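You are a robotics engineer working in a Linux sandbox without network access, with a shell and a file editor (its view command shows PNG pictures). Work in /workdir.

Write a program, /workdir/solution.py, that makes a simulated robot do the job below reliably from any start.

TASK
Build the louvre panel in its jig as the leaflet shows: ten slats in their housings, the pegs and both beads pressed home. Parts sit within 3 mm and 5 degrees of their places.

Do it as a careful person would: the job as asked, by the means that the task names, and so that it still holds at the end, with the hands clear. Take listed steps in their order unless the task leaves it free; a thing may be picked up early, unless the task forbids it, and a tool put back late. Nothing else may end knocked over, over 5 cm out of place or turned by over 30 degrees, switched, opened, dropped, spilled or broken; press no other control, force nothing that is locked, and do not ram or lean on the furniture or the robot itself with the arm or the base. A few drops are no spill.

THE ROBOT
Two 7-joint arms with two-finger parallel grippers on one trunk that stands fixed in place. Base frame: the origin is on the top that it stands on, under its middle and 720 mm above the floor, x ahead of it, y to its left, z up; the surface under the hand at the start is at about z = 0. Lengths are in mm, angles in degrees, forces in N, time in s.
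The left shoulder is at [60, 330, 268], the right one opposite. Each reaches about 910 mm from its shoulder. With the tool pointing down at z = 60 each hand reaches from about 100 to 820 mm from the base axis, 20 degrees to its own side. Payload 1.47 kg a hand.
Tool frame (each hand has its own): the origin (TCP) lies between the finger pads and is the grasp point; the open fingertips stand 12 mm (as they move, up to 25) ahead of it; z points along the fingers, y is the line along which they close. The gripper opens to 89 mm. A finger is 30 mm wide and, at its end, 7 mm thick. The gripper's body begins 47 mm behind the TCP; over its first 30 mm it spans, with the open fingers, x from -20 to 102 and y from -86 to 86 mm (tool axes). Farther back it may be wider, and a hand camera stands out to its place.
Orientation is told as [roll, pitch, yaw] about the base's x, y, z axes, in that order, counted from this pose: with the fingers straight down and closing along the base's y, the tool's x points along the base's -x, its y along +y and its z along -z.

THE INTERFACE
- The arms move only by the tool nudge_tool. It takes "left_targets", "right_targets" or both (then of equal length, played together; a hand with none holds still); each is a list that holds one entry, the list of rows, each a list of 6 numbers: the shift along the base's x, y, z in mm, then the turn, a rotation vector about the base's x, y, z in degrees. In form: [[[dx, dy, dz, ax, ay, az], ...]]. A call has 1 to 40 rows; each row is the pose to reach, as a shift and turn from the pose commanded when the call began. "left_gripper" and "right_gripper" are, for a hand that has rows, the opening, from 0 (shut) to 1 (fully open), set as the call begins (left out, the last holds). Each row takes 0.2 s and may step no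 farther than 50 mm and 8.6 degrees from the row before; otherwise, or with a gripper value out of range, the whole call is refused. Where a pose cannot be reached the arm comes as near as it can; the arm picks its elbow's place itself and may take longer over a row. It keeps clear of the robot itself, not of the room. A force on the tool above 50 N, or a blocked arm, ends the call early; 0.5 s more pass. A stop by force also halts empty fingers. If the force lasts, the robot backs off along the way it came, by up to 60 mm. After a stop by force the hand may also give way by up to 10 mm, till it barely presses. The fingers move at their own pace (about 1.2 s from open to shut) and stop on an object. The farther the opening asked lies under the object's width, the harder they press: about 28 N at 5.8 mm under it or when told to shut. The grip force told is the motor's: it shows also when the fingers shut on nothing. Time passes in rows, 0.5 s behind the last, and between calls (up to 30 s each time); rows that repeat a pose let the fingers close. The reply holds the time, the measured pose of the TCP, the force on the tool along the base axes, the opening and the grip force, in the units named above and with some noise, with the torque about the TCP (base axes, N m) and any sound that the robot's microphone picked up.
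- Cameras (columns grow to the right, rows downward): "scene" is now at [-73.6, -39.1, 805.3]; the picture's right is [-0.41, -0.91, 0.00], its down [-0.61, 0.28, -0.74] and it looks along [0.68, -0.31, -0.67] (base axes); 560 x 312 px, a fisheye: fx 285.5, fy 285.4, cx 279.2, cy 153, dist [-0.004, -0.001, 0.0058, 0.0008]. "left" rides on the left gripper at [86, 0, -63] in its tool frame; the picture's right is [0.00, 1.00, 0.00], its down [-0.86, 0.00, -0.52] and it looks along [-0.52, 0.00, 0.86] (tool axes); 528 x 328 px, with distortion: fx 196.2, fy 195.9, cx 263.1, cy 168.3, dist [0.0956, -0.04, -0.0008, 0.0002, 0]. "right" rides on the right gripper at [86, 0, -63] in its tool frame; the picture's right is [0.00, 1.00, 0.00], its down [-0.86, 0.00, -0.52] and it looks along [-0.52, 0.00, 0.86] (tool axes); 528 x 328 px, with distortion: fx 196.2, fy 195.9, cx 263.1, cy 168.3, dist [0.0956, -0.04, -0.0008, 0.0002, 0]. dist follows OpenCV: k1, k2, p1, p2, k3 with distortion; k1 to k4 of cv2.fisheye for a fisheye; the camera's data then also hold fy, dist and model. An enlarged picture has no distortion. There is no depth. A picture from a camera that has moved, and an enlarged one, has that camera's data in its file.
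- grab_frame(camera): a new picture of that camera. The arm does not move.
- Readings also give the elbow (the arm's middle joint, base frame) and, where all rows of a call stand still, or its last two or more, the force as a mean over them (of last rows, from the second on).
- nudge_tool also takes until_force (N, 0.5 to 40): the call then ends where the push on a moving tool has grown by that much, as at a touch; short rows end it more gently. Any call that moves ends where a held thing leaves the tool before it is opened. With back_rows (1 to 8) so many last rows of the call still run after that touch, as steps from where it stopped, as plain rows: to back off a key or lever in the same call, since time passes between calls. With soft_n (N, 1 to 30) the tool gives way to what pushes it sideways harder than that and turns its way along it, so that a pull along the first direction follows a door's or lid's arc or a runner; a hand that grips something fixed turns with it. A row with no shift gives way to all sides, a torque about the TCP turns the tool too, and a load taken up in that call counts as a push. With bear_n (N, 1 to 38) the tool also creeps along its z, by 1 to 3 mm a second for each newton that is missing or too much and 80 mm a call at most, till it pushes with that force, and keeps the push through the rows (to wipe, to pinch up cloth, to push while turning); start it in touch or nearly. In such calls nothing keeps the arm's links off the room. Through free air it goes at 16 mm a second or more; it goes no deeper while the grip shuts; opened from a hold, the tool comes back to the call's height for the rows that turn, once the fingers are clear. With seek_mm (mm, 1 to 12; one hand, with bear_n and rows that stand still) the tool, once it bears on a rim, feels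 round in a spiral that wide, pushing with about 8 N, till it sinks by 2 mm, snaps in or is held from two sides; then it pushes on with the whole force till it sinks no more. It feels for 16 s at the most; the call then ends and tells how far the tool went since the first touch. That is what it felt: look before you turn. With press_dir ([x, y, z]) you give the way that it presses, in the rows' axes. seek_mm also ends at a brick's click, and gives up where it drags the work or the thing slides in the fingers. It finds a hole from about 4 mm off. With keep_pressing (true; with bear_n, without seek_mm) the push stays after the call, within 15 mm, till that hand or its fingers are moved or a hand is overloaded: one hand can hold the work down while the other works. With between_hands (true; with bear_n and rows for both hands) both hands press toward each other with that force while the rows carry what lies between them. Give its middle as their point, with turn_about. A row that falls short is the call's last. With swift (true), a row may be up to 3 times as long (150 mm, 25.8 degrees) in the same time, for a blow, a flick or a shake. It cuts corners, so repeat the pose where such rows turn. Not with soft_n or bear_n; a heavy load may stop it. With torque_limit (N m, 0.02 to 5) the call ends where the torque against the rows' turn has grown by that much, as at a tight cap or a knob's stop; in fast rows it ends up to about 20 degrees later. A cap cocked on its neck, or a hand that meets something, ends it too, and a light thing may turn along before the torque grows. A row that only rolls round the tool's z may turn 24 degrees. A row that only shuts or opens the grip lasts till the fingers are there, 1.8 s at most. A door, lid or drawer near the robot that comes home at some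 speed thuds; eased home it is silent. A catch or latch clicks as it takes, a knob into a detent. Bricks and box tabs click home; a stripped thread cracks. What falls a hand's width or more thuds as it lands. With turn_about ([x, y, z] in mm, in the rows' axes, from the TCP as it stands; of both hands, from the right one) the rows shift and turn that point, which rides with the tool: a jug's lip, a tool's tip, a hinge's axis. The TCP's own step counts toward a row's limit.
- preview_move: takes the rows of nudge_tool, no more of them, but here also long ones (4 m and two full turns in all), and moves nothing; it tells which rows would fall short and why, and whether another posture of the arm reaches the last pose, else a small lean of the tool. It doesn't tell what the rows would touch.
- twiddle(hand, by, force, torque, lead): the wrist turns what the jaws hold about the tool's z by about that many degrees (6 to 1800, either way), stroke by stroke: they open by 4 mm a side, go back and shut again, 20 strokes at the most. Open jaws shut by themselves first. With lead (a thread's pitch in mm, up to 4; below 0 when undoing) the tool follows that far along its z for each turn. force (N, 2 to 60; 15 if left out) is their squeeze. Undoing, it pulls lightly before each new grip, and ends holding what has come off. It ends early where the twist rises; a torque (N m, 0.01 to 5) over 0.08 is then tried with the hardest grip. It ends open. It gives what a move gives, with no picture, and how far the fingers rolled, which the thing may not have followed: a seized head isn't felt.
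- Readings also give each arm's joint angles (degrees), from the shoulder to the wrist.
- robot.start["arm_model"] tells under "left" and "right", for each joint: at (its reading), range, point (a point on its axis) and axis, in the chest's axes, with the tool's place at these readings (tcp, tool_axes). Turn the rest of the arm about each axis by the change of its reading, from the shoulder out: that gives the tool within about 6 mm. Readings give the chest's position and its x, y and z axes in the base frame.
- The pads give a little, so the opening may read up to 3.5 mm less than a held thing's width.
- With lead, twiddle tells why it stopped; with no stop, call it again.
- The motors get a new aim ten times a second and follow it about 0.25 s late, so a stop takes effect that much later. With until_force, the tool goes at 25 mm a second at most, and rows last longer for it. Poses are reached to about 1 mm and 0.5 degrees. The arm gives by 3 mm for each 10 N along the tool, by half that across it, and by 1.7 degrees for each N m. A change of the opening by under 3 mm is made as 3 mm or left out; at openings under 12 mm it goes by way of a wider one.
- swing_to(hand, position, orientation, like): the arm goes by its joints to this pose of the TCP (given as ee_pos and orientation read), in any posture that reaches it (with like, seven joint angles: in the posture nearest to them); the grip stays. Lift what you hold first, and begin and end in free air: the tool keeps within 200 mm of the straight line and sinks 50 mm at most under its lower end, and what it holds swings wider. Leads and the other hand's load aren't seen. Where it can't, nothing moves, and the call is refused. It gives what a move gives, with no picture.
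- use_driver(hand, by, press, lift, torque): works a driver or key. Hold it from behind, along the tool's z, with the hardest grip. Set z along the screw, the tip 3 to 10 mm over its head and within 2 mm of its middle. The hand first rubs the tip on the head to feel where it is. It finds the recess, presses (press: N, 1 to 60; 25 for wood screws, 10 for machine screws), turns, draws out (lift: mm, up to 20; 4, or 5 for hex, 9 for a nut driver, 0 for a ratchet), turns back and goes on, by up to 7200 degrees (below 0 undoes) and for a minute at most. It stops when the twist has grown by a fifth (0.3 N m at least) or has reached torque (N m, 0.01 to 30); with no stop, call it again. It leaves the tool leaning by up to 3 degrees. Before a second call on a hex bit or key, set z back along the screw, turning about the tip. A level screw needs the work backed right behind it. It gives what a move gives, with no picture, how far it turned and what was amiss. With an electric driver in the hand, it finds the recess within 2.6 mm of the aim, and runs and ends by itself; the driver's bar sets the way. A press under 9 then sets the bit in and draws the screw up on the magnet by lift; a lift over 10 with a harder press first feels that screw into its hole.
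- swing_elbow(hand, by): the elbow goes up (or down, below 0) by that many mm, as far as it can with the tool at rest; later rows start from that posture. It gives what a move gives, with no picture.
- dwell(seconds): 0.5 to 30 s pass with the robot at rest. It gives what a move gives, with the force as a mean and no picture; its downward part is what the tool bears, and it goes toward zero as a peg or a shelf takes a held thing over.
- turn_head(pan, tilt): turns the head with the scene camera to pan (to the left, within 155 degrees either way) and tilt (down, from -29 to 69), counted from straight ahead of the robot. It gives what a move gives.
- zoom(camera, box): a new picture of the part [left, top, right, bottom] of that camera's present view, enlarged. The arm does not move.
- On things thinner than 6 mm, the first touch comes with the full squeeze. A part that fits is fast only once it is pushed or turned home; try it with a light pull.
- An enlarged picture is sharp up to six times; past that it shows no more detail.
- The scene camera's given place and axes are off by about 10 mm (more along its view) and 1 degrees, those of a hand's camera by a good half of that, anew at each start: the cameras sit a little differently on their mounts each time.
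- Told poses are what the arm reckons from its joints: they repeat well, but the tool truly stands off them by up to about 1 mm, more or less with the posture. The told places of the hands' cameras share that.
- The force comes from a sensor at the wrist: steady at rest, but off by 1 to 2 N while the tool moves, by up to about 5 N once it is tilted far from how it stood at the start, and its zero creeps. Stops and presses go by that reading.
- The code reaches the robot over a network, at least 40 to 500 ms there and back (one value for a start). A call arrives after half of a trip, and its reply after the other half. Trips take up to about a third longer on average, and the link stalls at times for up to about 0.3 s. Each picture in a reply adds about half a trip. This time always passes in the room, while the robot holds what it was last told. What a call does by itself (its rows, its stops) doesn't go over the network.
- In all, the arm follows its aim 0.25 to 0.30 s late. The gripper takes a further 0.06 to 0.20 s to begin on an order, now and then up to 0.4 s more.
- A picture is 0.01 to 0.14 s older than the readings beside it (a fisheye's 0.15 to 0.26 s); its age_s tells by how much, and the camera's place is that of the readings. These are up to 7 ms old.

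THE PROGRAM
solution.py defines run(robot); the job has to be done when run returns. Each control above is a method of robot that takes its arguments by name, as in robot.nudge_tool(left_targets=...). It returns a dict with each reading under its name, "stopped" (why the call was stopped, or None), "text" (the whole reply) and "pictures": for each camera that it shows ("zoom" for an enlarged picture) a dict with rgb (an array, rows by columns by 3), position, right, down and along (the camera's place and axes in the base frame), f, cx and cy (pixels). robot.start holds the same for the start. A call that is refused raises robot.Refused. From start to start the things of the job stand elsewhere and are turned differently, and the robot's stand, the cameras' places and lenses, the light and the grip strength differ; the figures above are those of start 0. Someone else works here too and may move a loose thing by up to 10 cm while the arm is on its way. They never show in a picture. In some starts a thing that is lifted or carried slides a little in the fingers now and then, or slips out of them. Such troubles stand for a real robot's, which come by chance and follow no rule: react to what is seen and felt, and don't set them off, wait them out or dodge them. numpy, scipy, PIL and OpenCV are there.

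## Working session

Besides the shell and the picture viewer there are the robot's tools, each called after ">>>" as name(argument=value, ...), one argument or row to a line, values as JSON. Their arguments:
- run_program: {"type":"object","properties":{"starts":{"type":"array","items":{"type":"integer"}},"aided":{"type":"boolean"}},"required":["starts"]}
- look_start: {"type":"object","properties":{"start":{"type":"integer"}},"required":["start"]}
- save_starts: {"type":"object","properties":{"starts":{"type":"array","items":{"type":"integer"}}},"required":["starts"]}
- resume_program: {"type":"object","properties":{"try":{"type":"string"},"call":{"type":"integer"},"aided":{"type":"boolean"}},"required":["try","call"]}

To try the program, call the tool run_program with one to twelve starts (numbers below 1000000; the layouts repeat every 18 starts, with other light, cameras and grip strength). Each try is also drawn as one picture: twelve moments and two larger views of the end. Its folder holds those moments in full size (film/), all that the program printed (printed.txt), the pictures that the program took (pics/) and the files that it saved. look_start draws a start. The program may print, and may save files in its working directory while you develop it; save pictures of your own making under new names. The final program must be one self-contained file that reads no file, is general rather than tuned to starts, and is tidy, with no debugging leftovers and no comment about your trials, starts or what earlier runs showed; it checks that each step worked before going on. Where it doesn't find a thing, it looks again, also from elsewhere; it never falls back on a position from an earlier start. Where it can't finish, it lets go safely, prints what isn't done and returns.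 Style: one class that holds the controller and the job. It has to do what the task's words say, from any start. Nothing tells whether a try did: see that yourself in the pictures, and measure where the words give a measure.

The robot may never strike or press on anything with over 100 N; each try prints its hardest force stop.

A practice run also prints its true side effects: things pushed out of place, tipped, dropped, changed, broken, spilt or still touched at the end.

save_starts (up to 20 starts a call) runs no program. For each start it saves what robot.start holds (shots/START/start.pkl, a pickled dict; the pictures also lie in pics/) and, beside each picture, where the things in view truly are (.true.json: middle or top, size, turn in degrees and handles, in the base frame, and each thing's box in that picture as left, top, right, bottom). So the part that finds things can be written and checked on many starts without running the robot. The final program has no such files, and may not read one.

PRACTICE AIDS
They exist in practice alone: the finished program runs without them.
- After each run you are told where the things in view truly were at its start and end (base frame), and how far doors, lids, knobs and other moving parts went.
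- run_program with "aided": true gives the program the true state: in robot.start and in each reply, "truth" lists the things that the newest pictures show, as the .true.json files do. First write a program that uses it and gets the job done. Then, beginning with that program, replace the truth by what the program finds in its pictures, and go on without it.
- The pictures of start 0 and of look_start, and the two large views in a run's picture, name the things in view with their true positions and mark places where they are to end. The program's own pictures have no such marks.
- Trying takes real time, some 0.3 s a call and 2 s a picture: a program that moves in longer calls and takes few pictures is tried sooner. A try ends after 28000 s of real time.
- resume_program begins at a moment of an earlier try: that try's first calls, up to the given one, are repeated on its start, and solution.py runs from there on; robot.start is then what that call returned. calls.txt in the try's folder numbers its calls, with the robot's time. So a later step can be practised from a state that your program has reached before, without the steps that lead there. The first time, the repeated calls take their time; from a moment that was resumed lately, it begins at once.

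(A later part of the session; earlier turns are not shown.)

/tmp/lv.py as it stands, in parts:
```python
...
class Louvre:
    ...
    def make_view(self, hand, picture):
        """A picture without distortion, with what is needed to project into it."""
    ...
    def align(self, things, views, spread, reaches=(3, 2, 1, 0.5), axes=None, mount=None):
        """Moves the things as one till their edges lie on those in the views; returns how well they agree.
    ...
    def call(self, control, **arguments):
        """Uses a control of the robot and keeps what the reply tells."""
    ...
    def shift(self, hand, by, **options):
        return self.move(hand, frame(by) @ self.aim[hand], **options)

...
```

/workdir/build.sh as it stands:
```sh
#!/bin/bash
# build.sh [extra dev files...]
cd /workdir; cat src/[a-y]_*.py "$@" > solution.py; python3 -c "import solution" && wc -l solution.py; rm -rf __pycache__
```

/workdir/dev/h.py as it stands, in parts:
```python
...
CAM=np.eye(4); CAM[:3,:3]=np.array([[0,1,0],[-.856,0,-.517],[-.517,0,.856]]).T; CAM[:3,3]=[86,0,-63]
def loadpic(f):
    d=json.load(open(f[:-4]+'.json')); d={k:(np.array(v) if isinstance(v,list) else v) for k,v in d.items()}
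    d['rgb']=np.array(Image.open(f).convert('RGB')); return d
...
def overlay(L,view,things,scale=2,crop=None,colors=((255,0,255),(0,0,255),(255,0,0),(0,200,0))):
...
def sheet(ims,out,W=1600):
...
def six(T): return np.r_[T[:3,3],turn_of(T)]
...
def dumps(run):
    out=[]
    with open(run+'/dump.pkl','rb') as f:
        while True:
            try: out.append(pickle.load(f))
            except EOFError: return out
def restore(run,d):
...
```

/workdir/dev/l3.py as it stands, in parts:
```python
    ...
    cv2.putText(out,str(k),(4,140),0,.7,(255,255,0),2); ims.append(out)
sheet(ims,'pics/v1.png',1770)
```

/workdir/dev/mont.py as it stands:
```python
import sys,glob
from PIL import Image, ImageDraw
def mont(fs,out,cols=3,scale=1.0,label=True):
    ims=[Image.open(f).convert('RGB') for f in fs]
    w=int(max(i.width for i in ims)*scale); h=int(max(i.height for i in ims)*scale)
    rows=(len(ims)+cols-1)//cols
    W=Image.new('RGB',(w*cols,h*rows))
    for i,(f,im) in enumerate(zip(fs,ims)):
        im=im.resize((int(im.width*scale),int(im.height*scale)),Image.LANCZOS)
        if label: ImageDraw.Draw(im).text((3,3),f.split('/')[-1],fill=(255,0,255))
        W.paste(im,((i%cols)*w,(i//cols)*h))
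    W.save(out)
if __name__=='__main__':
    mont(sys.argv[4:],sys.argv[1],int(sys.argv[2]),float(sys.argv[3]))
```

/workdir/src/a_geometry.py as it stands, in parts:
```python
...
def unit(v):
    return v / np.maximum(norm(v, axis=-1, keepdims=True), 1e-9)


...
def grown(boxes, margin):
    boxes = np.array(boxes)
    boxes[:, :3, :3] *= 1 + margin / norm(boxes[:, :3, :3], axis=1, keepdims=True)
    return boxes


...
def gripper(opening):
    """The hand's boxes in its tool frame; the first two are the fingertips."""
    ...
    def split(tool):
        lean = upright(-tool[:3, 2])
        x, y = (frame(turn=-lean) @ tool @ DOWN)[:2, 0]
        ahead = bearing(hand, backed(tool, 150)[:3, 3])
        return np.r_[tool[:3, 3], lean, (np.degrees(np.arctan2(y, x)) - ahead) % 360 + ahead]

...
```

```bash
cd /workdir; head -175 runs/024_start1/log.txt | cut -c1-190
```

```text
search 0.63 jig@[ 501.8 -127.6   -3.7    0.2   -0.2   -0.4]  0.8s
> calibrate right t=16
mount True [ 0.2  5.3 -3.3 -0.  -0.1 -0. ] jig [ 497.1 -127.4    0.    -0.     0.    -0.5] cast [-1.1 -2.9]
> calibrate left t=32
mount True [-4.1  2.9  6.8  0.6 -0.3 -0.2] jig [ 496.7 -126.6    0.    -0.     0.    -0.1] cast [-2.7 -2.1]
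> take_stock t=53
 search 0.78 rail@[ 440.9 -574.9   30.6   -1.2   -0.1   18. ] err [-1.1  1.1 -1.4] yaw 109.0 tilt 0 8.1s
 refit 0.79 last 0.79 rail@[ 442.4 -575.7   32.4   -0.9    0.    18.1] err [0.4 0.3 0.4] yaw 109.0 tilt 0 #42
stock missing [] 9.5s
> fill hinge stile t=91
> fill closing stile t=91
 > pick right grip [  0.   0.  22.   0.   0. 180.] w36 o54 of closing stile@[ 659.5 -127.3   31.3   -0.2    0.2   89.8] t=91
  refit 0.71 last 0.71 closing stile@[ 659.9 -127.2   31.4   -0.2    0.1   89.6] err [-0.1 -0.2 -0.6] yaw 90.0 tilt 0 #44
  refit 0.73 last 0.72 closing stile@[ 659.9 -127.1   31.6   -0.2    0.    89.5] err [-0.1 -0.1 -0.4] yaw 90.0 tilt 0 #46
  . #48 r {'until_force': 4} [659.6, -126.6, 53.7] F [-0.1, -0.1, -0.1] w 54.0 J [22, 43, -4, 84, 3, 53, -72]  
  . #49 r  [659.6, -126.6, 53.7] F [0.0, -0.2, 0.2] w 35.9 J [22, 43, -4, 84, 3, 53, -72]  
   refit 0.80 last 0.80 closing stile@[ 660.6 -127.9   67.6    0.3   -0.2   89.3] err [-0.4 -0.9 -0.4] yaw 90.0 tilt 0 #51
   held [   0.9    0.4   21.7   -0.9   -0.1 -179.8]
 > insert closing stile t=106
   refit 0.79 last 0.79 closing stile@[ 579.2 -126.4   72.2    0.3    0.    89.7] err [ 0.2 -0.4  0.2] yaw 90.0 tilt 0 #54
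   held [   0.8    0.6   21.2   -0.8   -0.2 -179.7]
  frame 0.82 [496.76, -126.84, -0.33]
   refit 0.78 last 0.78 closing stile@[ 578.7 -126.9   51.3   -0.1   -0.2   89.7] err [-0.3 -0.9  0.3] yaw 90.0 tilt 0 #56
   held [   0.5    0.4   21.3   -0.9   -0.2 -179.7]
  frame 0.85 [496.61, -127.08, -0.42]
  . #58 r {'until_force': 5} [578.4, -127.0, 53.7] F [-0.2, -0.4, -1.6] w 35.9 J [25, 30, -4, 107, 2, 43, -70] row 11 (right hand): TOUCH; the commanded pose now lies on the row's l 
   frame 0.69 [497.11, -126.43, -0.5]
   refit 0.67 last 0.67 closing stile@[ 579.2 -127.5   32.4    0.7    0.6   89.6] err [ 0.2 -0.5  0.4] yaw 90.0 tilt 0 #62
  proud 0.4
> fill rail 1 t=123
 > pick right grip [  0.    0.   21.7   0.    0.  180. ] w40 o58 of rail@[ 465.9 -478.8   31.6   -0.2   -0.1   -0.3] t=123
  refit 0.83 last 0.83 rail@[ 467.2 -479.6   32.2   -0.2    0.    -0.4] err [0.2 0.4 0.2] yaw 90.0 tilt 0 #64
  refit 0.85 last 0.82 rail@[ 467.2 -479.5   32.2   -0.2    0.1   -0.4] err [0.2 0.5 0.2] yaw 90.0 tilt 0 #66
  . #68 r {'until_force': 4} [467.2, -479.3, 54.0] F [-0.2, -0.2, 0.2] w 58.5 J [13, 13, -32, 136, 12, 34, -28]  
  . #69 r  [467.2, -479.3, 54.1] F [-0.2, -0.2, 0.3] w 39.6 J [13, 13, -32, 136, 12, 34, -28]  
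   refit 0.81 last 0.81 rail@[ 467.2 -480.    67.3   -0.2    0.2   -0.9] err [ 0.2  0.  -0.7] yaw 89.0 tilt 0 #71
   held [  -0.1    0.2   22.3    0.3   -0.  -179.7]
 > insert rail 1 t=138
   refit 0.78 last 0.78 rail@[497.7  44.1  91.5   0.1   0.3  -0.7] err [-0.3  0.1 -1.5] yaw 90.0 tilt 0 #74
   held [   0.5    0.    23.     0.4    0.  -179.6]
  frame 0.79 [495.57, -127.13, -0.51]
   refit 0.77 last 0.77 rail@[497.   42.4  72.6   0.1   0.3  -0.7] err [-0.  -0.6 -1.4] yaw 90.0 tilt 0 #76
   held [   0.3    0.1   22.7    0.6   -0.  -179.6]
  frame 0.78 [495.16, -127.72, -0.52]
  . #78 r {'until_force': 5} [497.7, 42.1, 70.6] F [-0.8, -0.3, 0.5] w 39.6 J [46, 31, -7, 102, 4, 47, 38] row 15 (right hand): TOUCH; the commanded pose now lies on the row's l 
  . #79 r {'bear_n': 10, 'seek_mm': 3} [495.6, 43.5, 63.3] F [-1.1, -0.4, 1.0] w 39.6 J [48, 30, -8, 105, 2, 42, 42] row 11 (right hand): it sank and bears again, or is held from two side ['
  !! insert it does not go in
 > insert rail 1 t=158
   refit 0.75 last 0.75 rail@[496.4  42.8  92.3  -0.   -2.2  -0.5] err [-0.6 -0.2 -1.7] yaw 90.0 tilt 3 #83
   held [   1.2   -0.2   22.2   -3.     0.  -179.5]
  frame 0.78 [495.57, -127.47, -0.61]
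   refit 0.82 last 0.82 rail@[498.   42.5  72.5   0.1   0.   -0.9] err [ 0.   0.5 -1.5] yaw 90.0 tilt 0 #85
   held [   1.2   -0.1   21.9   -3.1    0.  -179.5]
  frame 0.78 [495.56, -127.43, -0.62]
  . #87 r {'until_force': 5} [498.4, 42.4, 53.1] F [-0.8, -0.8, 2.3] w 39.6 J [45, 34, -5, 100, 6, 48, 36]  
   frame 0.66 [495.93, -127.4, -0.51]
   refit 0.62 last 0.62 rail@[497.4  42.4  30.9  -0.    0.6  -0.5] err [-0.6 -0.6 -1.1] yaw 90.0 tilt 0 #91
  proud -1.1
> fill rail 2 t=175
 > pick right grip [  0.    0.   21.7   0.    0.  180. ] w40 o58 of rail@[ 442.4 -575.7   32.4   -0.9    0.    18.1] t=175
  refit 0.83 last 0.83 rail@[ 442.6 -575.5   32.2   -0.9   -0.1   18.2] err [0.6 0.5 0.2] yaw 109.0 tilt 0 #93
  refit 0.84 last 0.81 rail@[ 442.4 -575.7   32.    -0.9   -0.    18.2] err [0.4 0.3 0. ] yaw 109.0 tilt 0 #95
  . #97 r {'until_force': 4} [442.7, -575.0, 53.8] F [-0.1, -0.2, 0.1] w 58.1 J [1, 16, -33, 132, 15, 35, -61]  
  . #98 r  [442.4, -575.4, 54.1] F [0.0, -0.2, 0.0] w 39.6 J [1, 16, -33, 132, 14, 35, -61]  
   refit 0.82 last 0.82 rail@[ 441.9 -575.9   66.7   -0.9    0.2   18. ] err [-0.1  0.1 -0.3] yaw 108.0 tilt 0 #100
   held [   0.5    0.3   22.7    0.3   -0.1 -179.8]
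 > insert rail 2 t=192
   refit 0.78 last 0.78 rail@[ 495.1 -297.4   92.    -0.1    0.    -0.5] err [ 0.1 -0.4 -1. ] yaw 90.0 tilt 1 #103
   held [   0.4    0.1   22.9    0.2   -0.1 -179.7]
  frame 0.76 [498.58, -127.66, -0.4]
   refit 0.77 last 0.77 rail@[ 497.1 -297.9   71.5   -0.     0.1   -0.5] err [-0.9  0.1 -1.5] yaw 90.0 tilt 1 #105
   held [   0.5    0.3   23.     0.3   -0.1 -179.7]
  frame 0.76 [498.7, -127.81, -0.36]
  . #107 r {'until_force': 5} [498.5, -297.5, 69.5] F [-0.1, -0.3, -1.3] w 39.6 J [22, 10, -18, 135, 5, 35, 1] row 16 (right hand): TOUCH; the commanded pose now lies on the row's l 
  . #108 r {'bear_n': 10, 'seek_mm': 3} [497.2, -297.7, 53.8] F [0.2, -0.2, 0.4] w 39.6 J [21, 12, -17, 134, 6, 35, -1] row 11 (right hand): it sank and bears again, or is held from two side
  . #109 r {'until_force': 4} [497.8, -297.8, 55.4] F [-0.7, -0.2, -1.6] w 39.6 J [22, 12, -17, 135, 6, 34, 0]  
   frame 0.71 [498.56, -127.42, -0.42]
   refit 0.75 last 0.75 rail@[ 497.4 -297.7   31.7   -0.3   -0.1   -0.1] err [-0.6 -0.7 -0.3] yaw 90.0 tilt 0 #113
  proud -0.3
> inspect [4] t=213
 frame 0.60 [497.03, -127.49, -0.27]
unfilled []
> fill hinge stile t=218
> fill closing stile t=218
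> fill rail 1 t=218
> fill rail 2 t=218
> fill peg 1 t=218
 > pick right grip [35.5 -0.   0.  69.3 69.3 69.3] w13 o31 of peg@[ 635.9 -459.1   38.7   70.5  -68.4   70.6] t=218
  refit 0.75 last 0.69 peg@[ 637.  -458.8   38.7   70.5  -68.4   70.6] err [ 0.  72.2 -0.3] yaw 90.0 tilt 0 #120
  refit 0.77 last 0.63 peg@[ 637.1 -458.7   38.4   70.5  -68.4   70.6] err [ 0.1 72.3 -0.6] yaw 90.0 tilt 0 #123
  . #125 r {'until_force': 4} [637.7, -458.8, 73.1] F [-1.6, -0.2, 2.4] w 30.3 J [3, 35, -19, 97, 14, 50, -23]  
  . #126 r  [638.3, -458.1, 73.6] F [0.5, 0.5, 3.2] w 12.9 J [3, 35, -19, 97, 14, 50, -23]  
   refit 0.57 last 0.54 peg@[ 636.3 -458.7   89.8   70.   -68.9   71.3] err [-0.7 72.3 50.8] yaw 90.0 tilt 0 #129
   held [34.4 -1.2 -0.2 69.6 68.6 68.7]
 > insert peg 1 t=234
   refit 0.68 last 0.61 peg@[580.3  42.2 108.4  90.2 -52.6  90.6] err [-56.7 537.2  69.4] yaw 90.0 tilt 0 #133
   held [34.5 -1.2 -0.2 69.5 68.6 68.8]
  frame 0.59 [496.05, -126.83, -0.46]
   refit 0.68 last 0.61 peg@[579.7  42.5  88.7  90.3 -52.4  90.5] err [-0.3 -0.5 -0.3] yaw 118.0 tilt 1 #136
   held [35.  -0.9 -0.3 69.5 68.8 68.9]
  frame 0.61 [496.24, -126.61, -0.49]
  . #138 r {'until_force': 5} [580.7, 43.9, 92.3] F [0.0, 0.2, 0.2] w 12.9 J [40, 42, -6, 79, 4, 60, 4] row 19 (right hand): TOUCH; the commanded pose now lies on the row's l 
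  . #139 r {'bear_n': 10, 'seek_mm': 3} [581.3, 43.5, 85.4] F [-0.4, 0.3, 0.3] w 12.9 J [39, 42, -5, 80, 5, 58, 3] row 11 (right hand): it sank and bears again, or is held from two side ['th
   frame 0.64 [495.99, -126.73, -0.45]
   refit 0.71 last 0.66 peg@[580.7  43.   51.6  90.7 -53.   90.4] err [-56.3 574.   12.6] yaw 90.0 tilt 0 #144
  proud 12.6
 > press peg@[580.7  43.   51.6  90.7 -53.   90.4] peg 1 35 t=259
  . #145 r  [580.7, 43.0, 136.5] F [-0.3, -0.3, -0.3] w 0.0 J [43, 39, -10, 78, 7, 64, 32]  
  . #147 r {'until_force': 3} [580.6, 43.7, 95.8] F [-1.0, -0.2, 0.8] w 0.0 J [42, 42, -9, 80, 7, 59, 32] row 9 (right hand): TOUCH; the commanded pose now lies on the row's li 
  . #148 r {'bear_n': 35} [580.1, 43.1, 83.1] F [-0.5, 0.0, 34.7] w 0.0 J [42, 42, -9, 82, 8, 56, 31]  ['heard: snap']
> fill peg 2 t=273
 > pick right grip [35.5 -0.   0.  69.3 69.3 69.3] w13 o31 of peg@[ 635.9 -495.    38.8   72.7  -66.9   72.8] t=273
  refit 0.75 last 0.69 peg@[ 637.4 -494.8   38.8   72.7  -66.9   72.8] err [ 0.4 36.2 -0.2] yaw 90.0 tilt 0 #152
  refit 0.76 last 0.62 peg@[ 637.3 -494.6   39.1   72.7  -66.9   72.8] err [ 0.3 36.4  0.1] yaw 90.0 tilt 0 #155
  . #157 r {'until_force': 4} [637.4, -494.3, 73.2] F [-0.5, -0.5, 1.0] w 30.7 J [0, 36, -19, 94, 14, 52, -30]  
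  . #158 r  [637.9, -494.4, 73.5] F [-0.2, 0.5, 2.4] w 12.9 J [0, 36, -19, 94, 14, 52, -30]  
   refit 0.59 last 0.53 peg@[ 637.  -494.3   91.2   71.8  -68.2   74.1] err [ 0.  36.7 52.2] yaw 90.0 tilt 0 #161
   held [34.  -1.1 -0.1 70.  67.9 68.1]
 > insert peg 2 t=289
   refit 0.62 last 0.57 peg@[415.8  43.8 108.8 100.3 -42.1 101.1] err [-221.2  574.8   69.8] yaw 90.0 tilt 0 #165
   held [34.2 -1.3 -0.4 69.9 67.9 68.2]
  frame 0.68 [495.6, -128.63, -0.44]
   refit 0.64 last 0.59 peg@[415.   42.1  89.5 100.8 -41.8 100.3] err [0.  0.1 0.5] yaw 129.0 tilt 1 #168
   held [33.9 -1.5 -0.3 69.8 68.1 68.3]
  frame 0.68 [495.22, -128.49, -0.4]
  . #170 r {'until_force': 5} [415.3, 43.6, 92.1] F [0.1, 0.0, -0.6] w 12.9 J [43, 20, 3, 115, -1, 47, 2] row 19 (right hand): TOUCH; the commanded pose now lies on the row's l 
  . #171 r {'bear_n': 10, 'seek_mm': 3} [416.5, 44.7, 85.6] F [-0.5, -0.4, -0.1] w 12.9 J [43, 21, 3, 115, -1, 46, 2] row 11 (right hand): it sank and bears again, or is held from two side [
   frame 0.69 [495.5, -128.58, -0.37]
   refit 0.71 last 0.66 peg@[415.5  43.2  52.3 100.7 -42.  100.6] err [0.5 0.2 1.3] yaw 128.0 tilt 1 #176
  proud 13.3
 > press peg@[415.5  43.2  52.3 100.7 -42.  100.6] peg 2 35 t=314
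  . #177 r  [415.5, 42.6, 137.8] F [-0.3, -0.1, -0.1] w 0.0 J [38, 14, 9, 114, -3, 51, -42]  
  . #179 r {'until_force': 3} [415.5, 43.0, 95.9] F [-0.9, -0.3, 0.5] w 0.0 J [38, 19, 9, 116, -4, 45, -41] row 9 (right hand): TOUCH; the commanded pose now lies on the row's li 
  . #180 r {'bear_n': 35} [414.8, 42.5, 83.0] F [-1.0, -0.6, 34.9] w 0.0 J [38, 20, 9, 118, -4, 42, -40]  ['heard: snap']
> fill peg 3 t=328
 > pick right grip [35.5 -0.   0.  35.2 84.9 35.2] w13 o31 of peg@[ 635.6 -530.9   38.5   82.7  -59.4   82.8] t=328
  refit 0.75 last 0.69 peg@[ 637.  -530.4   38.5   82.7  -59.4   82.8] err [ 0.   0.6 -0.5] yaw 90.0 tilt 0 #184
  refit 0.79 last 0.66 peg@[ 637.1 -530.4   38.5   82.7  -59.4   82.8] err [ 0.1  0.6 -0.5] yaw 90.0 tilt 0 #187
  . #189 r {'until_force': 4} [637.2, -530.0, 73.4] F [-0.2, -0.1, 1.8] w 30.7 J [-2, 39, -21, 91, 16, 53, -2]  
  . #190 r  [637.7, -529.8, 73.7] F [0.1, 0.3, 2.7] w 12.9 J [-2, 39, -21, 91, 16, 53, -2]  
   refit 0.50 last 0.44 peg@[ 637.3 -529.9   89.4   83.1  -59.2   82.5] err [-0.7  0.1 -0.6] yaw 90.0 tilt 1 #193
   held [35.1  0.2 -0.1 35.1 85.4 35.4]
 > insert peg 3 t=344
   refit 0.55 last 0.50 peg@[ 576.2 -299.1  108.6  100.6  -41.9  100.5] err [-0.8 -0.1 -0.4] yaw 116.0 tilt 1 #197
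   held [35.  -0.2  0.1 35.  85.3 35.4]
  frame 0.67 [498.44, -126.94, -0.29]
   refit 0.56 last 0.50 peg@[ 579.8 -297.6   88.5  100.5  -42.   100.6] err [-0.2  0.4 -0.5] yaw 116.0 tilt 1 #200
   held [35.3 -0.   0.2 35.  85.1 35.4]
  frame 0.67 [498.44, -127.01, -0.31]
  . #202 r {'until_force': 5} [580.5, -297.4, 102.0] F [-0.5, -0.1, -0.2] w 12.9 J [16, 19, -13, 115, 6, 46, 0] row 14 (right hand): TOUCH; the commanded pose now lies on the row's l 
  . #203 r {'bear_n': 10, 'seek_mm': 3} [580.3, -296.9, 86.2] F [-0.2, 0.2, 1.2] w 12.9 J [15, 20, -12, 116, 6, 43, 0] row 11 (right hand): it sank and bears again, or is held from two side 
   frame 0.66 [498.28, -126.7, -0.32]
   refit 0.66 last 0.59 peg@[ 580.6 -297.    51.3  100.4  -42.4  101. ] err [ 0.6 -0.  -0.7] yaw 117.0 tilt 2 #208
  proud 12.3
 > press peg@[ 580.6 -297.    51.3  100.4  -42.4  101. ] peg 3 35 t=367
  . #209 r  [580.6, -296.6, 136.5] F [-0.3, -0.1, 0.3] w 0.0 J [16, 16, -13, 113, 4, 52, 1]  
  . #211 r {'until_force': 3} [580.9, -296.9, 96.8] F [-0.4, -0.2, 0.4] w 0.0 J [15, 20, -12, 115, 5, 46, 0] row 9 (right hand): TOUCH; the commanded pose now lies on the row's li 
  . #212 r {'bear_n': 35} [579.6, -297.2, 83.0] F [0.6, 0.3, 34.2] w 0.0 J [14, 20, -11, 117, 6, 43, -1]  ['heard: snap']
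> fill peg 4 t=380
 > pick right grip [35.5 -0.   0.  35.2 84.9 35.2] w13 o31 of peg@[ 635.4 -567.    38.6   74.7  -65.5   74.8] t=380
  refit 0.75 last 0.70 peg@[ 637.3 -566.2   38.7   74.7  -65.5   74.8] err [ 0.3  0.8 -0.3] yaw 90.0 tilt 0 #216
  refit 0.80 last 0.66 peg@[ 637.3 -566.3   38.5   74.6  -65.6   74.8] err [ 0.3  0.7 -0.5] yaw 90.0 tilt 0 #219
  . #221 r {'until_force': 4} [637.7, -566.3, 73.2] F [-0.6, 0.0, 2.4] w 30.7 J [-7, 41, -20, 87, 16, 55, 6]  
  . #222 r  [637.9, -566.6, 73.6] F [0.4, 0.0, 3.9] w 12.9 J [-7, 41, -20, 87, 16, 54, 6]  
   refit 0.58 last 0.55 peg@[ 638.  -566.4   89.7   74.4  -65.9   74.7] err [ 0.   0.6 -0.3] yaw 89.0 tilt 1 #225
   held [35.   0.1  0.1 35.2 85.1 35.2]
 > insert peg 4 t=394
   refit 0.57 last 0.50 peg@[ 415.  -296.5  108.8  100.1  -42.   101.5] err [-0.   0.5 -0.2] yaw 127.0 tilt 1 #229
   held [35.  -0.3  0.6 35.3 84.3 34.9]
  frame 0.69 [498.18, -127.94, -0.48]
   refit 0.57 last 0.54 peg@[ 414.7 -297.6   88.7  100.6  -42.   100.1] err [-0.3  0.4 -0.3] yaw 127.0 tilt 1 #232
   held [34.9 -0.3  0.6 35.2 84.7 35.1]
  frame 0.71 [498.1, -128.03, -0.44]
  . #234 r {'until_force': 5} [415.3, -297.2, 92.5] F [0.6, 0.2, -0.7] w 12.9 J [17, -8, -12, 151, -3, 37, 8] row 19 (right hand): TOUCH; the commanded pose now lies on the row's l 
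  . #235 r {'bear_n': 10, 'seek_mm': 3} [417.0, -297.1, 85.8] F [-0.5, -0.2, 0.6] w 12.9 J [17, -6, -12, 150, -3, 37, 8] row 10 (right hand): it sank and bears again, or is held from two sid
```

```bash
cd /workdir; sed -n 186,300p runs/024_start1/log.txt | cut -c1-170
```

```text
> fill peg 1 t=436
> fill peg 2 t=436
> fill peg 3 t=436
> fill peg 4 t=436
> fill slat 1 t=436
 > pick left grip [  0.    0.   38.1   0.    0.  180. ] w6 o24 of slat@[437.5 118.5  33.4   0.    0.1  -0.3] t=436
  refit 0.71 last 0.71 slat@[436.5 118.5  33.4   0.1   0.2  -0.1] err [-0.5  0.5  0.4] yaw 90.0 tilt 0 #252
  refit 0.77 last 0.78 slat@[436.8 118.5  33.5   0.2   0.2   0. ] err [-0.2  0.5  0.5] yaw 90.0 tilt 0 #254
  . #256 l {'until_force': 4} [436.9, 118.6, 71.8] F [-0.1, 0.6, 0.3] w 24.1 J [23, 8, 6, 136, -1, 36, 30]  
  . #257 l  [436.8, 118.5, 71.6] F [0.3, 0.4, 0.0] w 5.9 J [23, 8, 6, 136, -2, 36, 31]  
   refit 0.75 last 0.75 slat@[434.6 118.1  70.    0.4   6.    0. ] err [-2.4  0.1  1. ] yaw 90.0 tilt 1 #259
   held [ -1.5  -0.1  37.8  -8.7   0.  179.7]
 plan slat@[434.6 118.1  70.    0.4   6.    0. ] 2.6s 
      left [ -1.5  -0.1  37.8  -8.7   0.  179.7] w6 
      right [ -40.   -18.5    0.     0.  -127.3  127.3] w36 
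      left [  0.    0.   38.1   0.    0.  180. ] w6
 > hand_over right grip [ -40.   -18.5    0.     0.  -127.3  127.3] w36 o50 of slat@[434.6 118.1  70.    0.4   6.    0. ] t=454
   refit 0.73 last 0.73 slat@[562.2 -93.8 119.2 -45.8  12.2 -18.6] err [-2.8  1.2  0.2] yaw 73.0 tilt 48 #261
   held [ -1.2  -0.1  37.7  -8.3  -0.1 179.7]
  . #266 r {'until_force': 4} [521.2, -94.8, 132.8] F [0.0, 0.0, 0.0] w 50.0 J [35, 9, -17, 132, 76, 37, -26]  
  . #267 r  [521.3, -95.4, 132.5] F [0.1, -1.4, 0.1] w 36.3 J [35, 9, -17, 132, 76, 37, -26]  
   refit 0.62 last 0.62 slat@[562.5 -97.1 120.6 -46.6   7.1 -19.3] err [-1.5 -2.1  1.6] yaw 72.0 tilt 48 #271
   held [ -39.4  -17.5   -0.2   -2.8  126.1 -126.1]
 plan slat@[562.5 -97.1 120.6 -46.6   7.1 -19.3] 0.7s 
      right [ -39.4  -17.5   -0.2   -2.8  126.1 -126.1] w36 
      left [  0.    0.   38.1   0.    0.  180. ] w6
 > hand_over left grip [  0.    0.   38.1   0.    0.  180. ] w6 o20 of slat@[562.5 -97.1 120.6 -46.6   7.1 -19.3] t=486
   refit 0.62 last 0.62 slat@[563.3 -95.  121.5 -47.6   6.7 -18.7] err [-0.7 -3.   2.5] yaw 72.0 tilt 49 #273
   held [ -39.6  -16.9   -0.2   -2.3  126.3 -126.3]
  !! hand_over the left hand could not take the slat over
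 plan slat@[563.3 -95.  121.6 -47.6   6.6 -18.6] 0.6s 
      right [ -39.6  -16.9   -0.2   -2.3  126.3 -126.3] w36 
      left [  0.    0.   38.1   0.    0.  180. ] w6
 > hand_over left grip [  0.    0.   38.1   0.    0.  180. ] w6 o20 of slat@[563.3 -95.  121.6 -47.6   6.6 -18.6] t=506
   refit 0.62 last 0.62 slat@[563.3 -95.3 121.6 -47.5   6.8 -18.6] err [-0.7 -3.3  2.6] yaw 72.0 tilt 49 #281
   held [ -39.8  -16.7   -0.    -2.1  126.3 -126.3]
  !! hand_over the left hand could not take the slat over
 plan slat@[563.3 -95.2 121.6 -47.5   6.8 -18.6] 0.6s 
      right [ -39.8  -16.7   -0.    -2.1  126.3 -126.3] w36 
      left [  0.    0.   38.1   0.    0.  180. ] w6
 > hand_over left grip [  0.    0.   38.1   0.    0.  180. ] w6 o20 of slat@[563.3 -95.2 121.6 -47.5   6.8 -18.6] t=526
   refit 0.69 last 0.69 slat@[566.4 -96.3 121.6 -47.5   7.1 -18. ] err [ 2.4 -4.3  2.6] yaw 72.0 tilt 49 #289
   held [ -43.2  -16.3   -0.    -1.3  126.6 -126.6]
  !! hand_over the left hand could not take the slat over
 > lay_down t=546
  . #297 r {'until_force': 3} [657.3, -128.4, 39.1] F [-0.6, -0.5, 0.6] w 35.9 J [39, 48, -27, 85, 24, 54, 5] row 23 (right hand): TOUCH; the commanded pose now lies on t
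 > find slat@None t=558
  search 0.36 slat@[711.3 -33.    9.9  74.9 -70.2 -71.1] err [10.3 95.  -5.1] yaw -180.0 tilt 90 1.9s
  refit 0.29 last 0.36 slat@[711.3 -35.2   5.1  75.4 -68.1 -71. ] err [10.3 92.8 -9.9] yaw -180.0 tilt 90 #310
  search 0.34 slat@[711.    4.3  15.9  66.8  59.3  76.5] err [ 10.  132.3   0.9] yaw -180.0 tilt 90 1.7s
  refit 0.40 last 0.24 slat@[709.3   2.9  10.9  62.4  61.1  74.3] err [  8.3 130.9  -4.1] yaw -180.0 tilt 90 #315
  search 0.32 slat@[ 710.3 -218.9    6.1   70.   -69.8  -69.3] err [  9.3 -90.9  -8.9] yaw -180.0 tilt 90 1.8s
  > take_stock t=599
   search 0.28 slat@[ 708.  -219.9   14.    54.7  -60.2  -75.6] err [  7.  -91.9  -1. ] yaw -180.0 tilt 90 4.8s
  stock missing ['slat'] 5.4s
  search 0.36 slat@[708.7 -24.2  16.5  80.7 -82.1 -59.8] err [  7.7 103.8   1.5] yaw -180.0 tilt 90 2.0s
  refit 0.36 last 0.45 slat@[709.3 -26.2  10.   80.4 -80.2 -62.2] err [  8.3 101.8  -5. ] yaw -180.0 tilt 90 #341
  search 0.28 slat@[711.4  -3.    3.2  70.6  70.5  68. ] err [ 10.4 125.  -11.8] yaw -180.0 tilt 90 1.7s
  search 0.52 slat@[709.7 -39.3  16.9  79.6  78.1  62.7] err [ 8.7 88.7  1.9] yaw -180.0 tilt 90 1.7s
  refit 0.48 last 0.42 slat@[709.2 -38.1  12.7  79.4  77.7  63.2] err [ 8.2 89.9 -2.3] yaw -180.0 tilt 90 #351
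 > pick left grip [  0.    0.   38.1   0.    0.  180. ] w6 o24 of slat@[438.5 165.7  33.8   0.2   0.1  -0.4] t=681
  refit 0.76 last 0.76 slat@[436.7 165.8  33.7   0.3   0.    0.1] err [-0.3  0.8  0.7] yaw 90.0 tilt 0 #354
  refit 0.75 last 0.73 slat@[436.8 165.5  33.7   0.3  -0.    0.1] err [-0.2  0.5  0.7] yaw 90.0 tilt 0 #356
  . #358 l {'until_force': 4} [436.4, 165.3, 72.1] F [0.0, 0.2, 0.2] w 23.7 J [18, 5, 6, 141, -2, 35, 26]  
  . #359 l  [436.7, 166.3, 71.8] F [-0.2, 1.8, 0.2] w 5.5 J [18, 5, 5, 141, -2, 35, 25]  
  . #360 l  [436.3, 165.8, 97.1] F [-0.2, 0.4, 0.0] w 0.0 J [18, 1, 6, 140, -1, 39, 25] row 3 (left hand): the held thing left the tool; the commanded pose is 
  !! pick the slat slipped out of the fingers
 > find slat@None t=699
  search 0.79 slat@[436.3 164.8  33.   -0.2   0.3  -0. ] err [-0.7 -0.2 -0. ] yaw 90.0 tilt 0 2.0s
  refit 0.75 last 0.71 slat@[436.4 164.9  33.   -0.1   0.1  -0.1] err [-0.6 -0.1  0. ] yaw 90.0 tilt 0 #370
 > pick left grip [  0.    0.   38.1   0.    0.  180. ] w6 o24 of slat@[436.4 164.9  33.   -0.1   0.1  -0.1] t=723
  refit 0.78 last 0.78 slat@[435.4 164.7  33.   -0.    0.1   0.2] err [-1.6 -0.3 -0. ] yaw 90.0 tilt 0 #372
  refit 0.72 last 0.66 slat@[436.1 164.9  33.   -0.    0.2   0.2] err [-0.9 -0.1  0. ] yaw 90.0 tilt 0 #374
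  . #376 l {'until_force': 4} [436.5, 164.7, 71.1] F [-0.1, 0.4, 0.2] w 24.1 J [14, 5, 9, 140, -1, 35, 24]  
  . #377 l  [436.5, 164.7, 71.2] F [-0.1, 0.5, 0.3] w 5.9 J [14, 5, 9, 140, -1, 35, 24]  
   refit 0.75 last 0.75 slat@[436.5 164.9  68.4  -0.    0.1   0.1] err [-0.5 -0.1 -0.6] yaw 90.0 tilt 1 #379
   held [ -0.   -0.2  38.2   0.4  -0.  179.9]
 > insert slat 1 t=736
   refit 0.74 last 0.74 slat@[498.1  47.6  82.8 -44.9   0.5  -0. ] err [0.1 2.6 2.8] yaw 90.0 tilt 45 #382
   held [ -0.4  -0.4  34.4   0.2  -0.1 179.7]
  frame 0.74 [496.6, -126.73, -0.06]
 plan slat@[498.1  47.6  82.8 -44.9   0.5  -0. ] 2.3s 
      left [ -0.4  -0.4  34.4   0.2  -0.1 179.7] w6 
      right [ -40.   -18.5    0.     0.  -127.3  127.3] w36 
      left [  0.    0.   38.1   0.    0.  180. ] w6
 > hand_over right grip [ -40.   -18.5    0.     0.  -127.3  127.3] w36 o50 of slat@[498.1  47.6  82.8 -44.9   0.5  -0. ] t=740
   refit 0.76 last 0.76 slat@[563.7 -91.8 120.6 -46.9   7.1 -16.6] err [0.7 2.2 1.6] yaw 72.0 tilt 48 #384
   held [ -0.1  -0.5  34.7   0.2  -0.2 179.7]
  . #389 r {'until_force': 4} [520.5, -94.1, 132.0] F [-0.1, -0.2, 0.0] w 49.6 J [5, 8, 15, 133, 73, 32, -24]  
  . #390 r  [520.6, -94.2, 132.0] F [0.1, -0.2, -0.1] w 35.9 J [5, 8, 15, 133, 74, 32, -25]  
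   refit 0.67 last 0.67 slat@[562.1 -96.8 120.7 -47.    6.2 -19.8] err [-0.9 -2.8  1.7] yaw 71.0 tilt 47 #394
   held [ -39.4  -17.4    0.    -2.6  126.1 -126.1]
 plan slat@[562.1 -96.8 120.7 -47.    6.2 -19.8] 0.6s 
      right [ -39.4  -17.4    0.    -2.6  126.1 -126.1] w36 
      left [  0.    0.   38.1   0.    0.  180. ] w6
 > hand_over left grip [  0.    0.   38.1   0.    0.  180. ] w6 o20 of slat@[562.1 -96.8 120.7 -47.    6.2 -19.8] t=770
   refit 0.61 last 0.61 slat@[562.8 -94.6 121.4 -47.5   6.5 -19. ] err [-0.2 -2.6  2.4] yaw 72.0 tilt 48 #396
   held [ -39.7  -17.    -0.1   -2.5  126.2 -126.2]
  !! hand_over the left hand could not take the slat over
 plan slat@[562.8 -94.6 121.5 -47.5   6.5 -19. ] 0.6s 
      right [ -39.7  -17.    -0.1   -2.5  126.2 -126.2] w36 
      left [  0.    0.   38.1   0.    0.  180. ] w6
 > hand_over left grip [  0.    0.   38.1   0.    0.  180. ] w6 o20 of slat@[562.8 -94.6 121.5 -47.5   6.5 -19. ] t=791
   refit 0.64 last 0.64 slat@[563.  -94.8 121.6 -47.5   6.6 -18.9] err [-0.  -2.8  2.6] yaw 72.0 tilt 48 #404
   held [ -40.   -16.7   -0.1   -2.3  126.2 -126.2]
  !! hand_over the left hand could not take the slat over
 > lay_down t=811
  . #412 r {'until_force': 3} [657.2, -127.0, 43.1] F [-0.1, -1.0, 0.8] w 35.9 J [21, 44, -3, 85, 3, 51, 17] row 21 (right hand): TOUCH; the commanded pose now lies on th
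  . #413 r  [656.2, -126.7, 42.7] F [0.0, -0.4, 0.1] w 49.6 J [21, 43, -3, 86, 3, 51, 17]  ['heard: thud, thud']
 > find slat@None t=822
  search 0.28 slat@[ 710.8 -222.8    9.3   68.4  -68.5  -70.5] err [ 103.8 -340.8  -23.7] yaw 90.0 tilt 0 1.8s
  > take_stock t=832
   search 0.26 slat@[711.3 -44.5   5.5  78.2  78.3  62.4] err [ 104.3 -162.5  -27.5] yaw 90.0 tilt 0 3.9s
  stock missing ['slat', 'slat'] 4.4s
  search 0.39 slat@[709.6 -95.4  12.   66.1  64.1  72.7] err [ 102.6 -213.4  -21. ] yaw 90.0 tilt 0 1.7s
```

```bash
cd /workdir; cat > dev/v2.py <<'E'
from h import *
run=sys.argv[1]; D=dumps(run); ims=[]
for c in map(int,sys.argv[2:]):
    d=[d for d in D if d['call']==c][-1]; L,p,vs=restore(run,d); v=vs[-1]
    im=overlay(L,v,[p],1.1); cv2.putText(im,str(c),(2,14),0,.5,(0,0,255),1); ims.append(im)
sheet(ims,'pics/v1.png',1570)
E
python3 dev/v2.py runs/024_start1 259 382 271 273; python3 - <<'E'
import glob,os
fs=sorted(glob.glob('/workdir/runs/024_start1/pics/*.png'),key=lambda f:int(os.path.basename(f).split('_')[0]))
print([os.path.basename(f) for f in fs[80:104]])
E
sed -n 270,280p runs/024_start1/calls.txt | cut -c1-120
```

```text
['254_right.png', '255_zoom.png', '260_right.png', '261_zoom.png', '264_right.png', '265_zoom.png', '267_right.png', '268_zoom.png', '276_right.png', '277_zoom.png', '285_right.png', '287_right.png', '290_left.png', '292_left.png', '298_left.png', '300_left.png', '303_right.png', '311_right.png', '313_right.png', '316_left.png', '322_right.png', '325_left.png', '330_right.png', '334_left.png']
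270 485.5 s nudge_tool
271 485.6 s grab_frame
272 487.8 s nudge_tool
273 487.9 s grab_frame
274 494.9 s nudge_tool
275 496.9 s nudge_tool
276 497.0 s grab_frame
277 498.0 s nudge_tool
278 499.4 s nudge_tool
279 506.1 s nudge_tool
280 508.0 s nudge_tool
```

View /workdir/pics/v1.png

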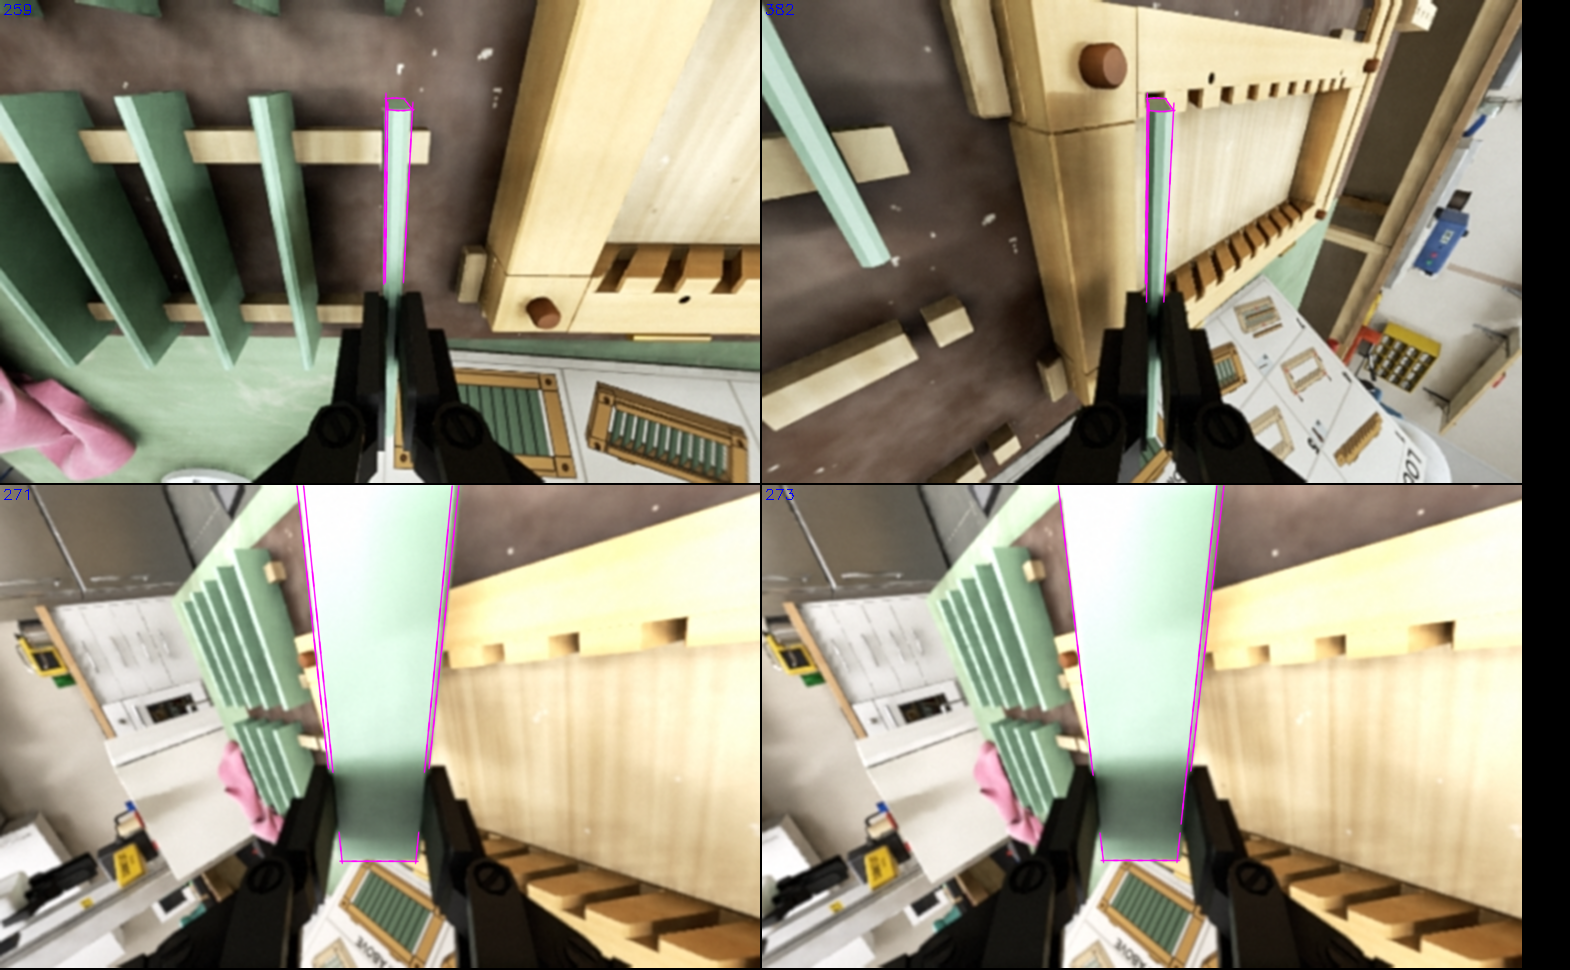

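```bash
cd /workdir; cat > dev/q6.py <<'E'
from h import *
run='runs/024_start1'; D=dumps(run); ims=[]
d=[d for d in D if d['call']==273][-1]; L,p,vs=restore(run,d)
for f in ('316_left','303_right'):
    v=L.make_view(f.split('_')[1],loadpic(run+'/pics/%s.png'%f)); v.gripper=grown((v.told@inv(CAM)@gripper(20))[:-1],2)
    if f[0:3]=='303': p.pose=[d for d in D if d['call']==271][-1]['pose']
    ims.append(overlay(L,v,[p],1.1)); print(L.align([p],[v],(2,2,2,1,1,1)),six(p.pose))
sheet(ims,'pics/v1.png',1570)
E
python3 dev/q6.py; cat runs/023_start1/pics/06[45]*.json
cat > dev/z_probe1.py <<'E'
def _main(L):
    r=L.call('turn_head',pan=-9,tilt=53); print(list(r['pictures']))
    p=L.call('grab_frame',camera='scene')['pictures']['scene']
    q=(np.array([497,-127,50])-p['position'])@np.c_[p['right'],p['down'],p['along']]
    m=unit(q[:2])*np.arccos(unit(q)[2])*p['f']+(p['cx'],p['cy']); s=np.array([560,312])/8
    print(m); L.call('zoom',camera='scene',box=np.r_[m-s,m+s].tolist())
    L.shift('left',(0,-250,0),step=10)
    L.call('zoom',camera='scene',box=np.r_[m-s,m+s].tolist())
E
./build.sh dev/z_log.py dev/z_probe1.py
```

```text
0.23255866317966745 [563.97 -93.5  119.32 -47.47   5.84 -20.45]
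0.30792029715523744 [563.52 -96.02 118.53 -46.44   7.4  -17.21]
{"position": [589.6, -33.9, 198.6], "right": [-0.0192, -0.9997, 0.0157], "down": [-0.8456, 0.0247, 0.5333], "along": [-0.5336, -0.0031, -0.8458], "f": 196.2, "cx": 263.1, "cy": 168.3, "fy": 195.9, "dist": [0.0956, -0.04, -0.0008, 0.0002, 0], "model": "radial", "age_s": 0.089}{"position": [589.6, -33.9, 198.6], "right": [-0.0191, -0.9997, 0.0157], "down": [-0.8455, 0.0246, 0.5334], "along": [-0.5336, -0.0032, -0.8457], "f": 697.1, "cx": 338.3, "cy": 20.7, "age_s": 0.079}1344 solution.py
```

View /workdir/pics/v1.png

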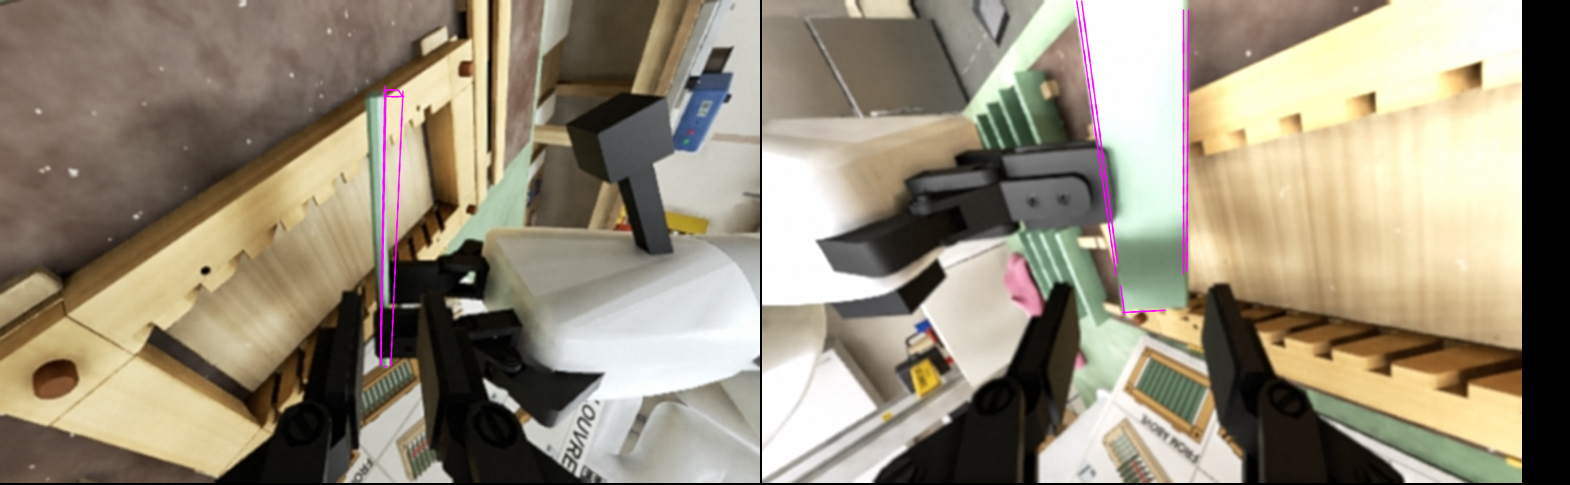

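>>> resume_program(
  try="024_start1",
  call=381,
)

```text
start 1: the program ran to its end; ended at 748 s after 5 calls; force stops 0; side effects: shutter slat6 is still touched; picture: runs/025_start1/film.png
truly, at the start (base frame, mm): closing stile middle [660.0, -127.0, 32.0], turned 90.0 degrees; louvre rail middle [442.0, -576.0, 32.0], turned 109.0 degrees; louvre rail middle [467.0, -480.0, 32.0], turned 90.0 degrees; louvre slat middle [607.0, 118.0, 33.0], turned 90.0 degrees; louvre slat middle [607.0, 165.0, 33.0], turned 90.0 degrees; louvre slat middle [607.0, 212.0, 33.0], turned 90.0 degrees; louvre slat middle [607.0, 259.0, 33.0], turned 90.0 degrees; louvre slat middle [607.0, 306.0, 33.0], turned 90.0 degrees; louvre slat middle [437.0, 118.0, 33.0], turned 90.0 degrees; louvre slat middle [437.0, 165.0, 33.0], turned 90.0 degrees; louvre slat middle [437.0, 212.0, 33.0], turned 90.0 degrees; louvre slat middle [437.0, 259.0, 33.0], turned 90.0 degrees; louvre slat middle [437.0, 306.0, 33.0], turned 90.0 degrees; cover bead middle [522.0, -417.0, 26.0], turned -180.0 degrees; oak peg middle [637.0, -567.0, 39.0], turned 90.0 degrees; oak peg middle [637.0, -531.0, 39.0], turned 90.0 degrees
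truly, at the end (base frame, mm): closing stile middle [579.0, -127.0, 32.0], turned 90.0 degrees; louvre rail middle [497.0, -297.0, 32.0], turned 90.0 degrees; louvre rail middle [497.0, 43.0, 32.0], turned 90.0 degrees; louvre slat middle [607.0, 118.0, 33.0], turned 90.0 degrees; louvre slat middle [607.0, 165.0, 33.0], turned 90.0 degrees; louvre slat middle [607.0, 212.0, 33.0], turned 90.0 degrees; louvre slat middle [607.0, 259.0, 33.0], turned 90.0 degrees; louvre slat middle [607.0, 306.0, 33.0], turned 90.0 degrees; louvre slat middle [701.0, -128.0, 15.0], turned -180.0 degrees; louvre slat middle [498.0, -205.0, 80.0], turned 89.0 degrees; louvre slat middle [437.0, 212.0, 33.0], turned 90.0 degrees; louvre slat middle [437.0, 259.0, 33.0], turned 90.0 degrees; louvre slat middle [437.0, 306.0, 33.0], turned 90.0 degrees; cover bead middle [522.0, -417.0, 26.0], turned -180.0 degrees; oak peg middle [415.0, -297.0, 39.0], turned 126.0 degrees; oak peg middle [579.0, -297.0, 39.0], turned 118.0 degrees
[]
[286.  146.4]
```

```bash
cd /workdir; ls runs/025_start1/pics/*.png; python3 dev/mont.py pics/m.png 2 1.4 $(ls runs/025_start1/pics/*.png | tail -3); for f in $(ls runs/025_start1/pics/*.json | tail -3); do cat $f; echo; done
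```

```text
runs/025_start1/pics/432_scene.png
runs/025_start1/pics/433_zoom.png
runs/025_start1/pics/435_zoom.png
{"position": [-77.7, -13.1, 788.3], "right": [-0.1569, -0.9876, 0.0], "down": [-0.7878, 0.1251, -0.6031], "along": [0.5956, -0.0946, -0.7977], "f": 285.5, "cx": 279.2, "cy": 153.0, "fy": 285.4, "dist": [-0.004, -0.001, 0.0058, 0.0008], "model": "fisheye", "age_s": 0.162}
{"position": [-77.7, -13.1, 788.3], "right": [-0.1569, -0.9876, 0.0], "down": [-0.7878, 0.1251, -0.6031], "along": [0.5956, -0.0946, -0.7977], "f": 1108.4, "cx": 251.6, "cy": 306.7, "age_s": 0.162}
{"position": [-77.7, -13.1, 788.3], "right": [-0.1569, -0.9876, 0.0], "down": [-0.7878, 0.1252, -0.6031], "along": [0.5956, -0.0946, -0.7977], "f": 1108.4, "cx": 251.6, "cy": 306.7, "age_s": 0.181}
```

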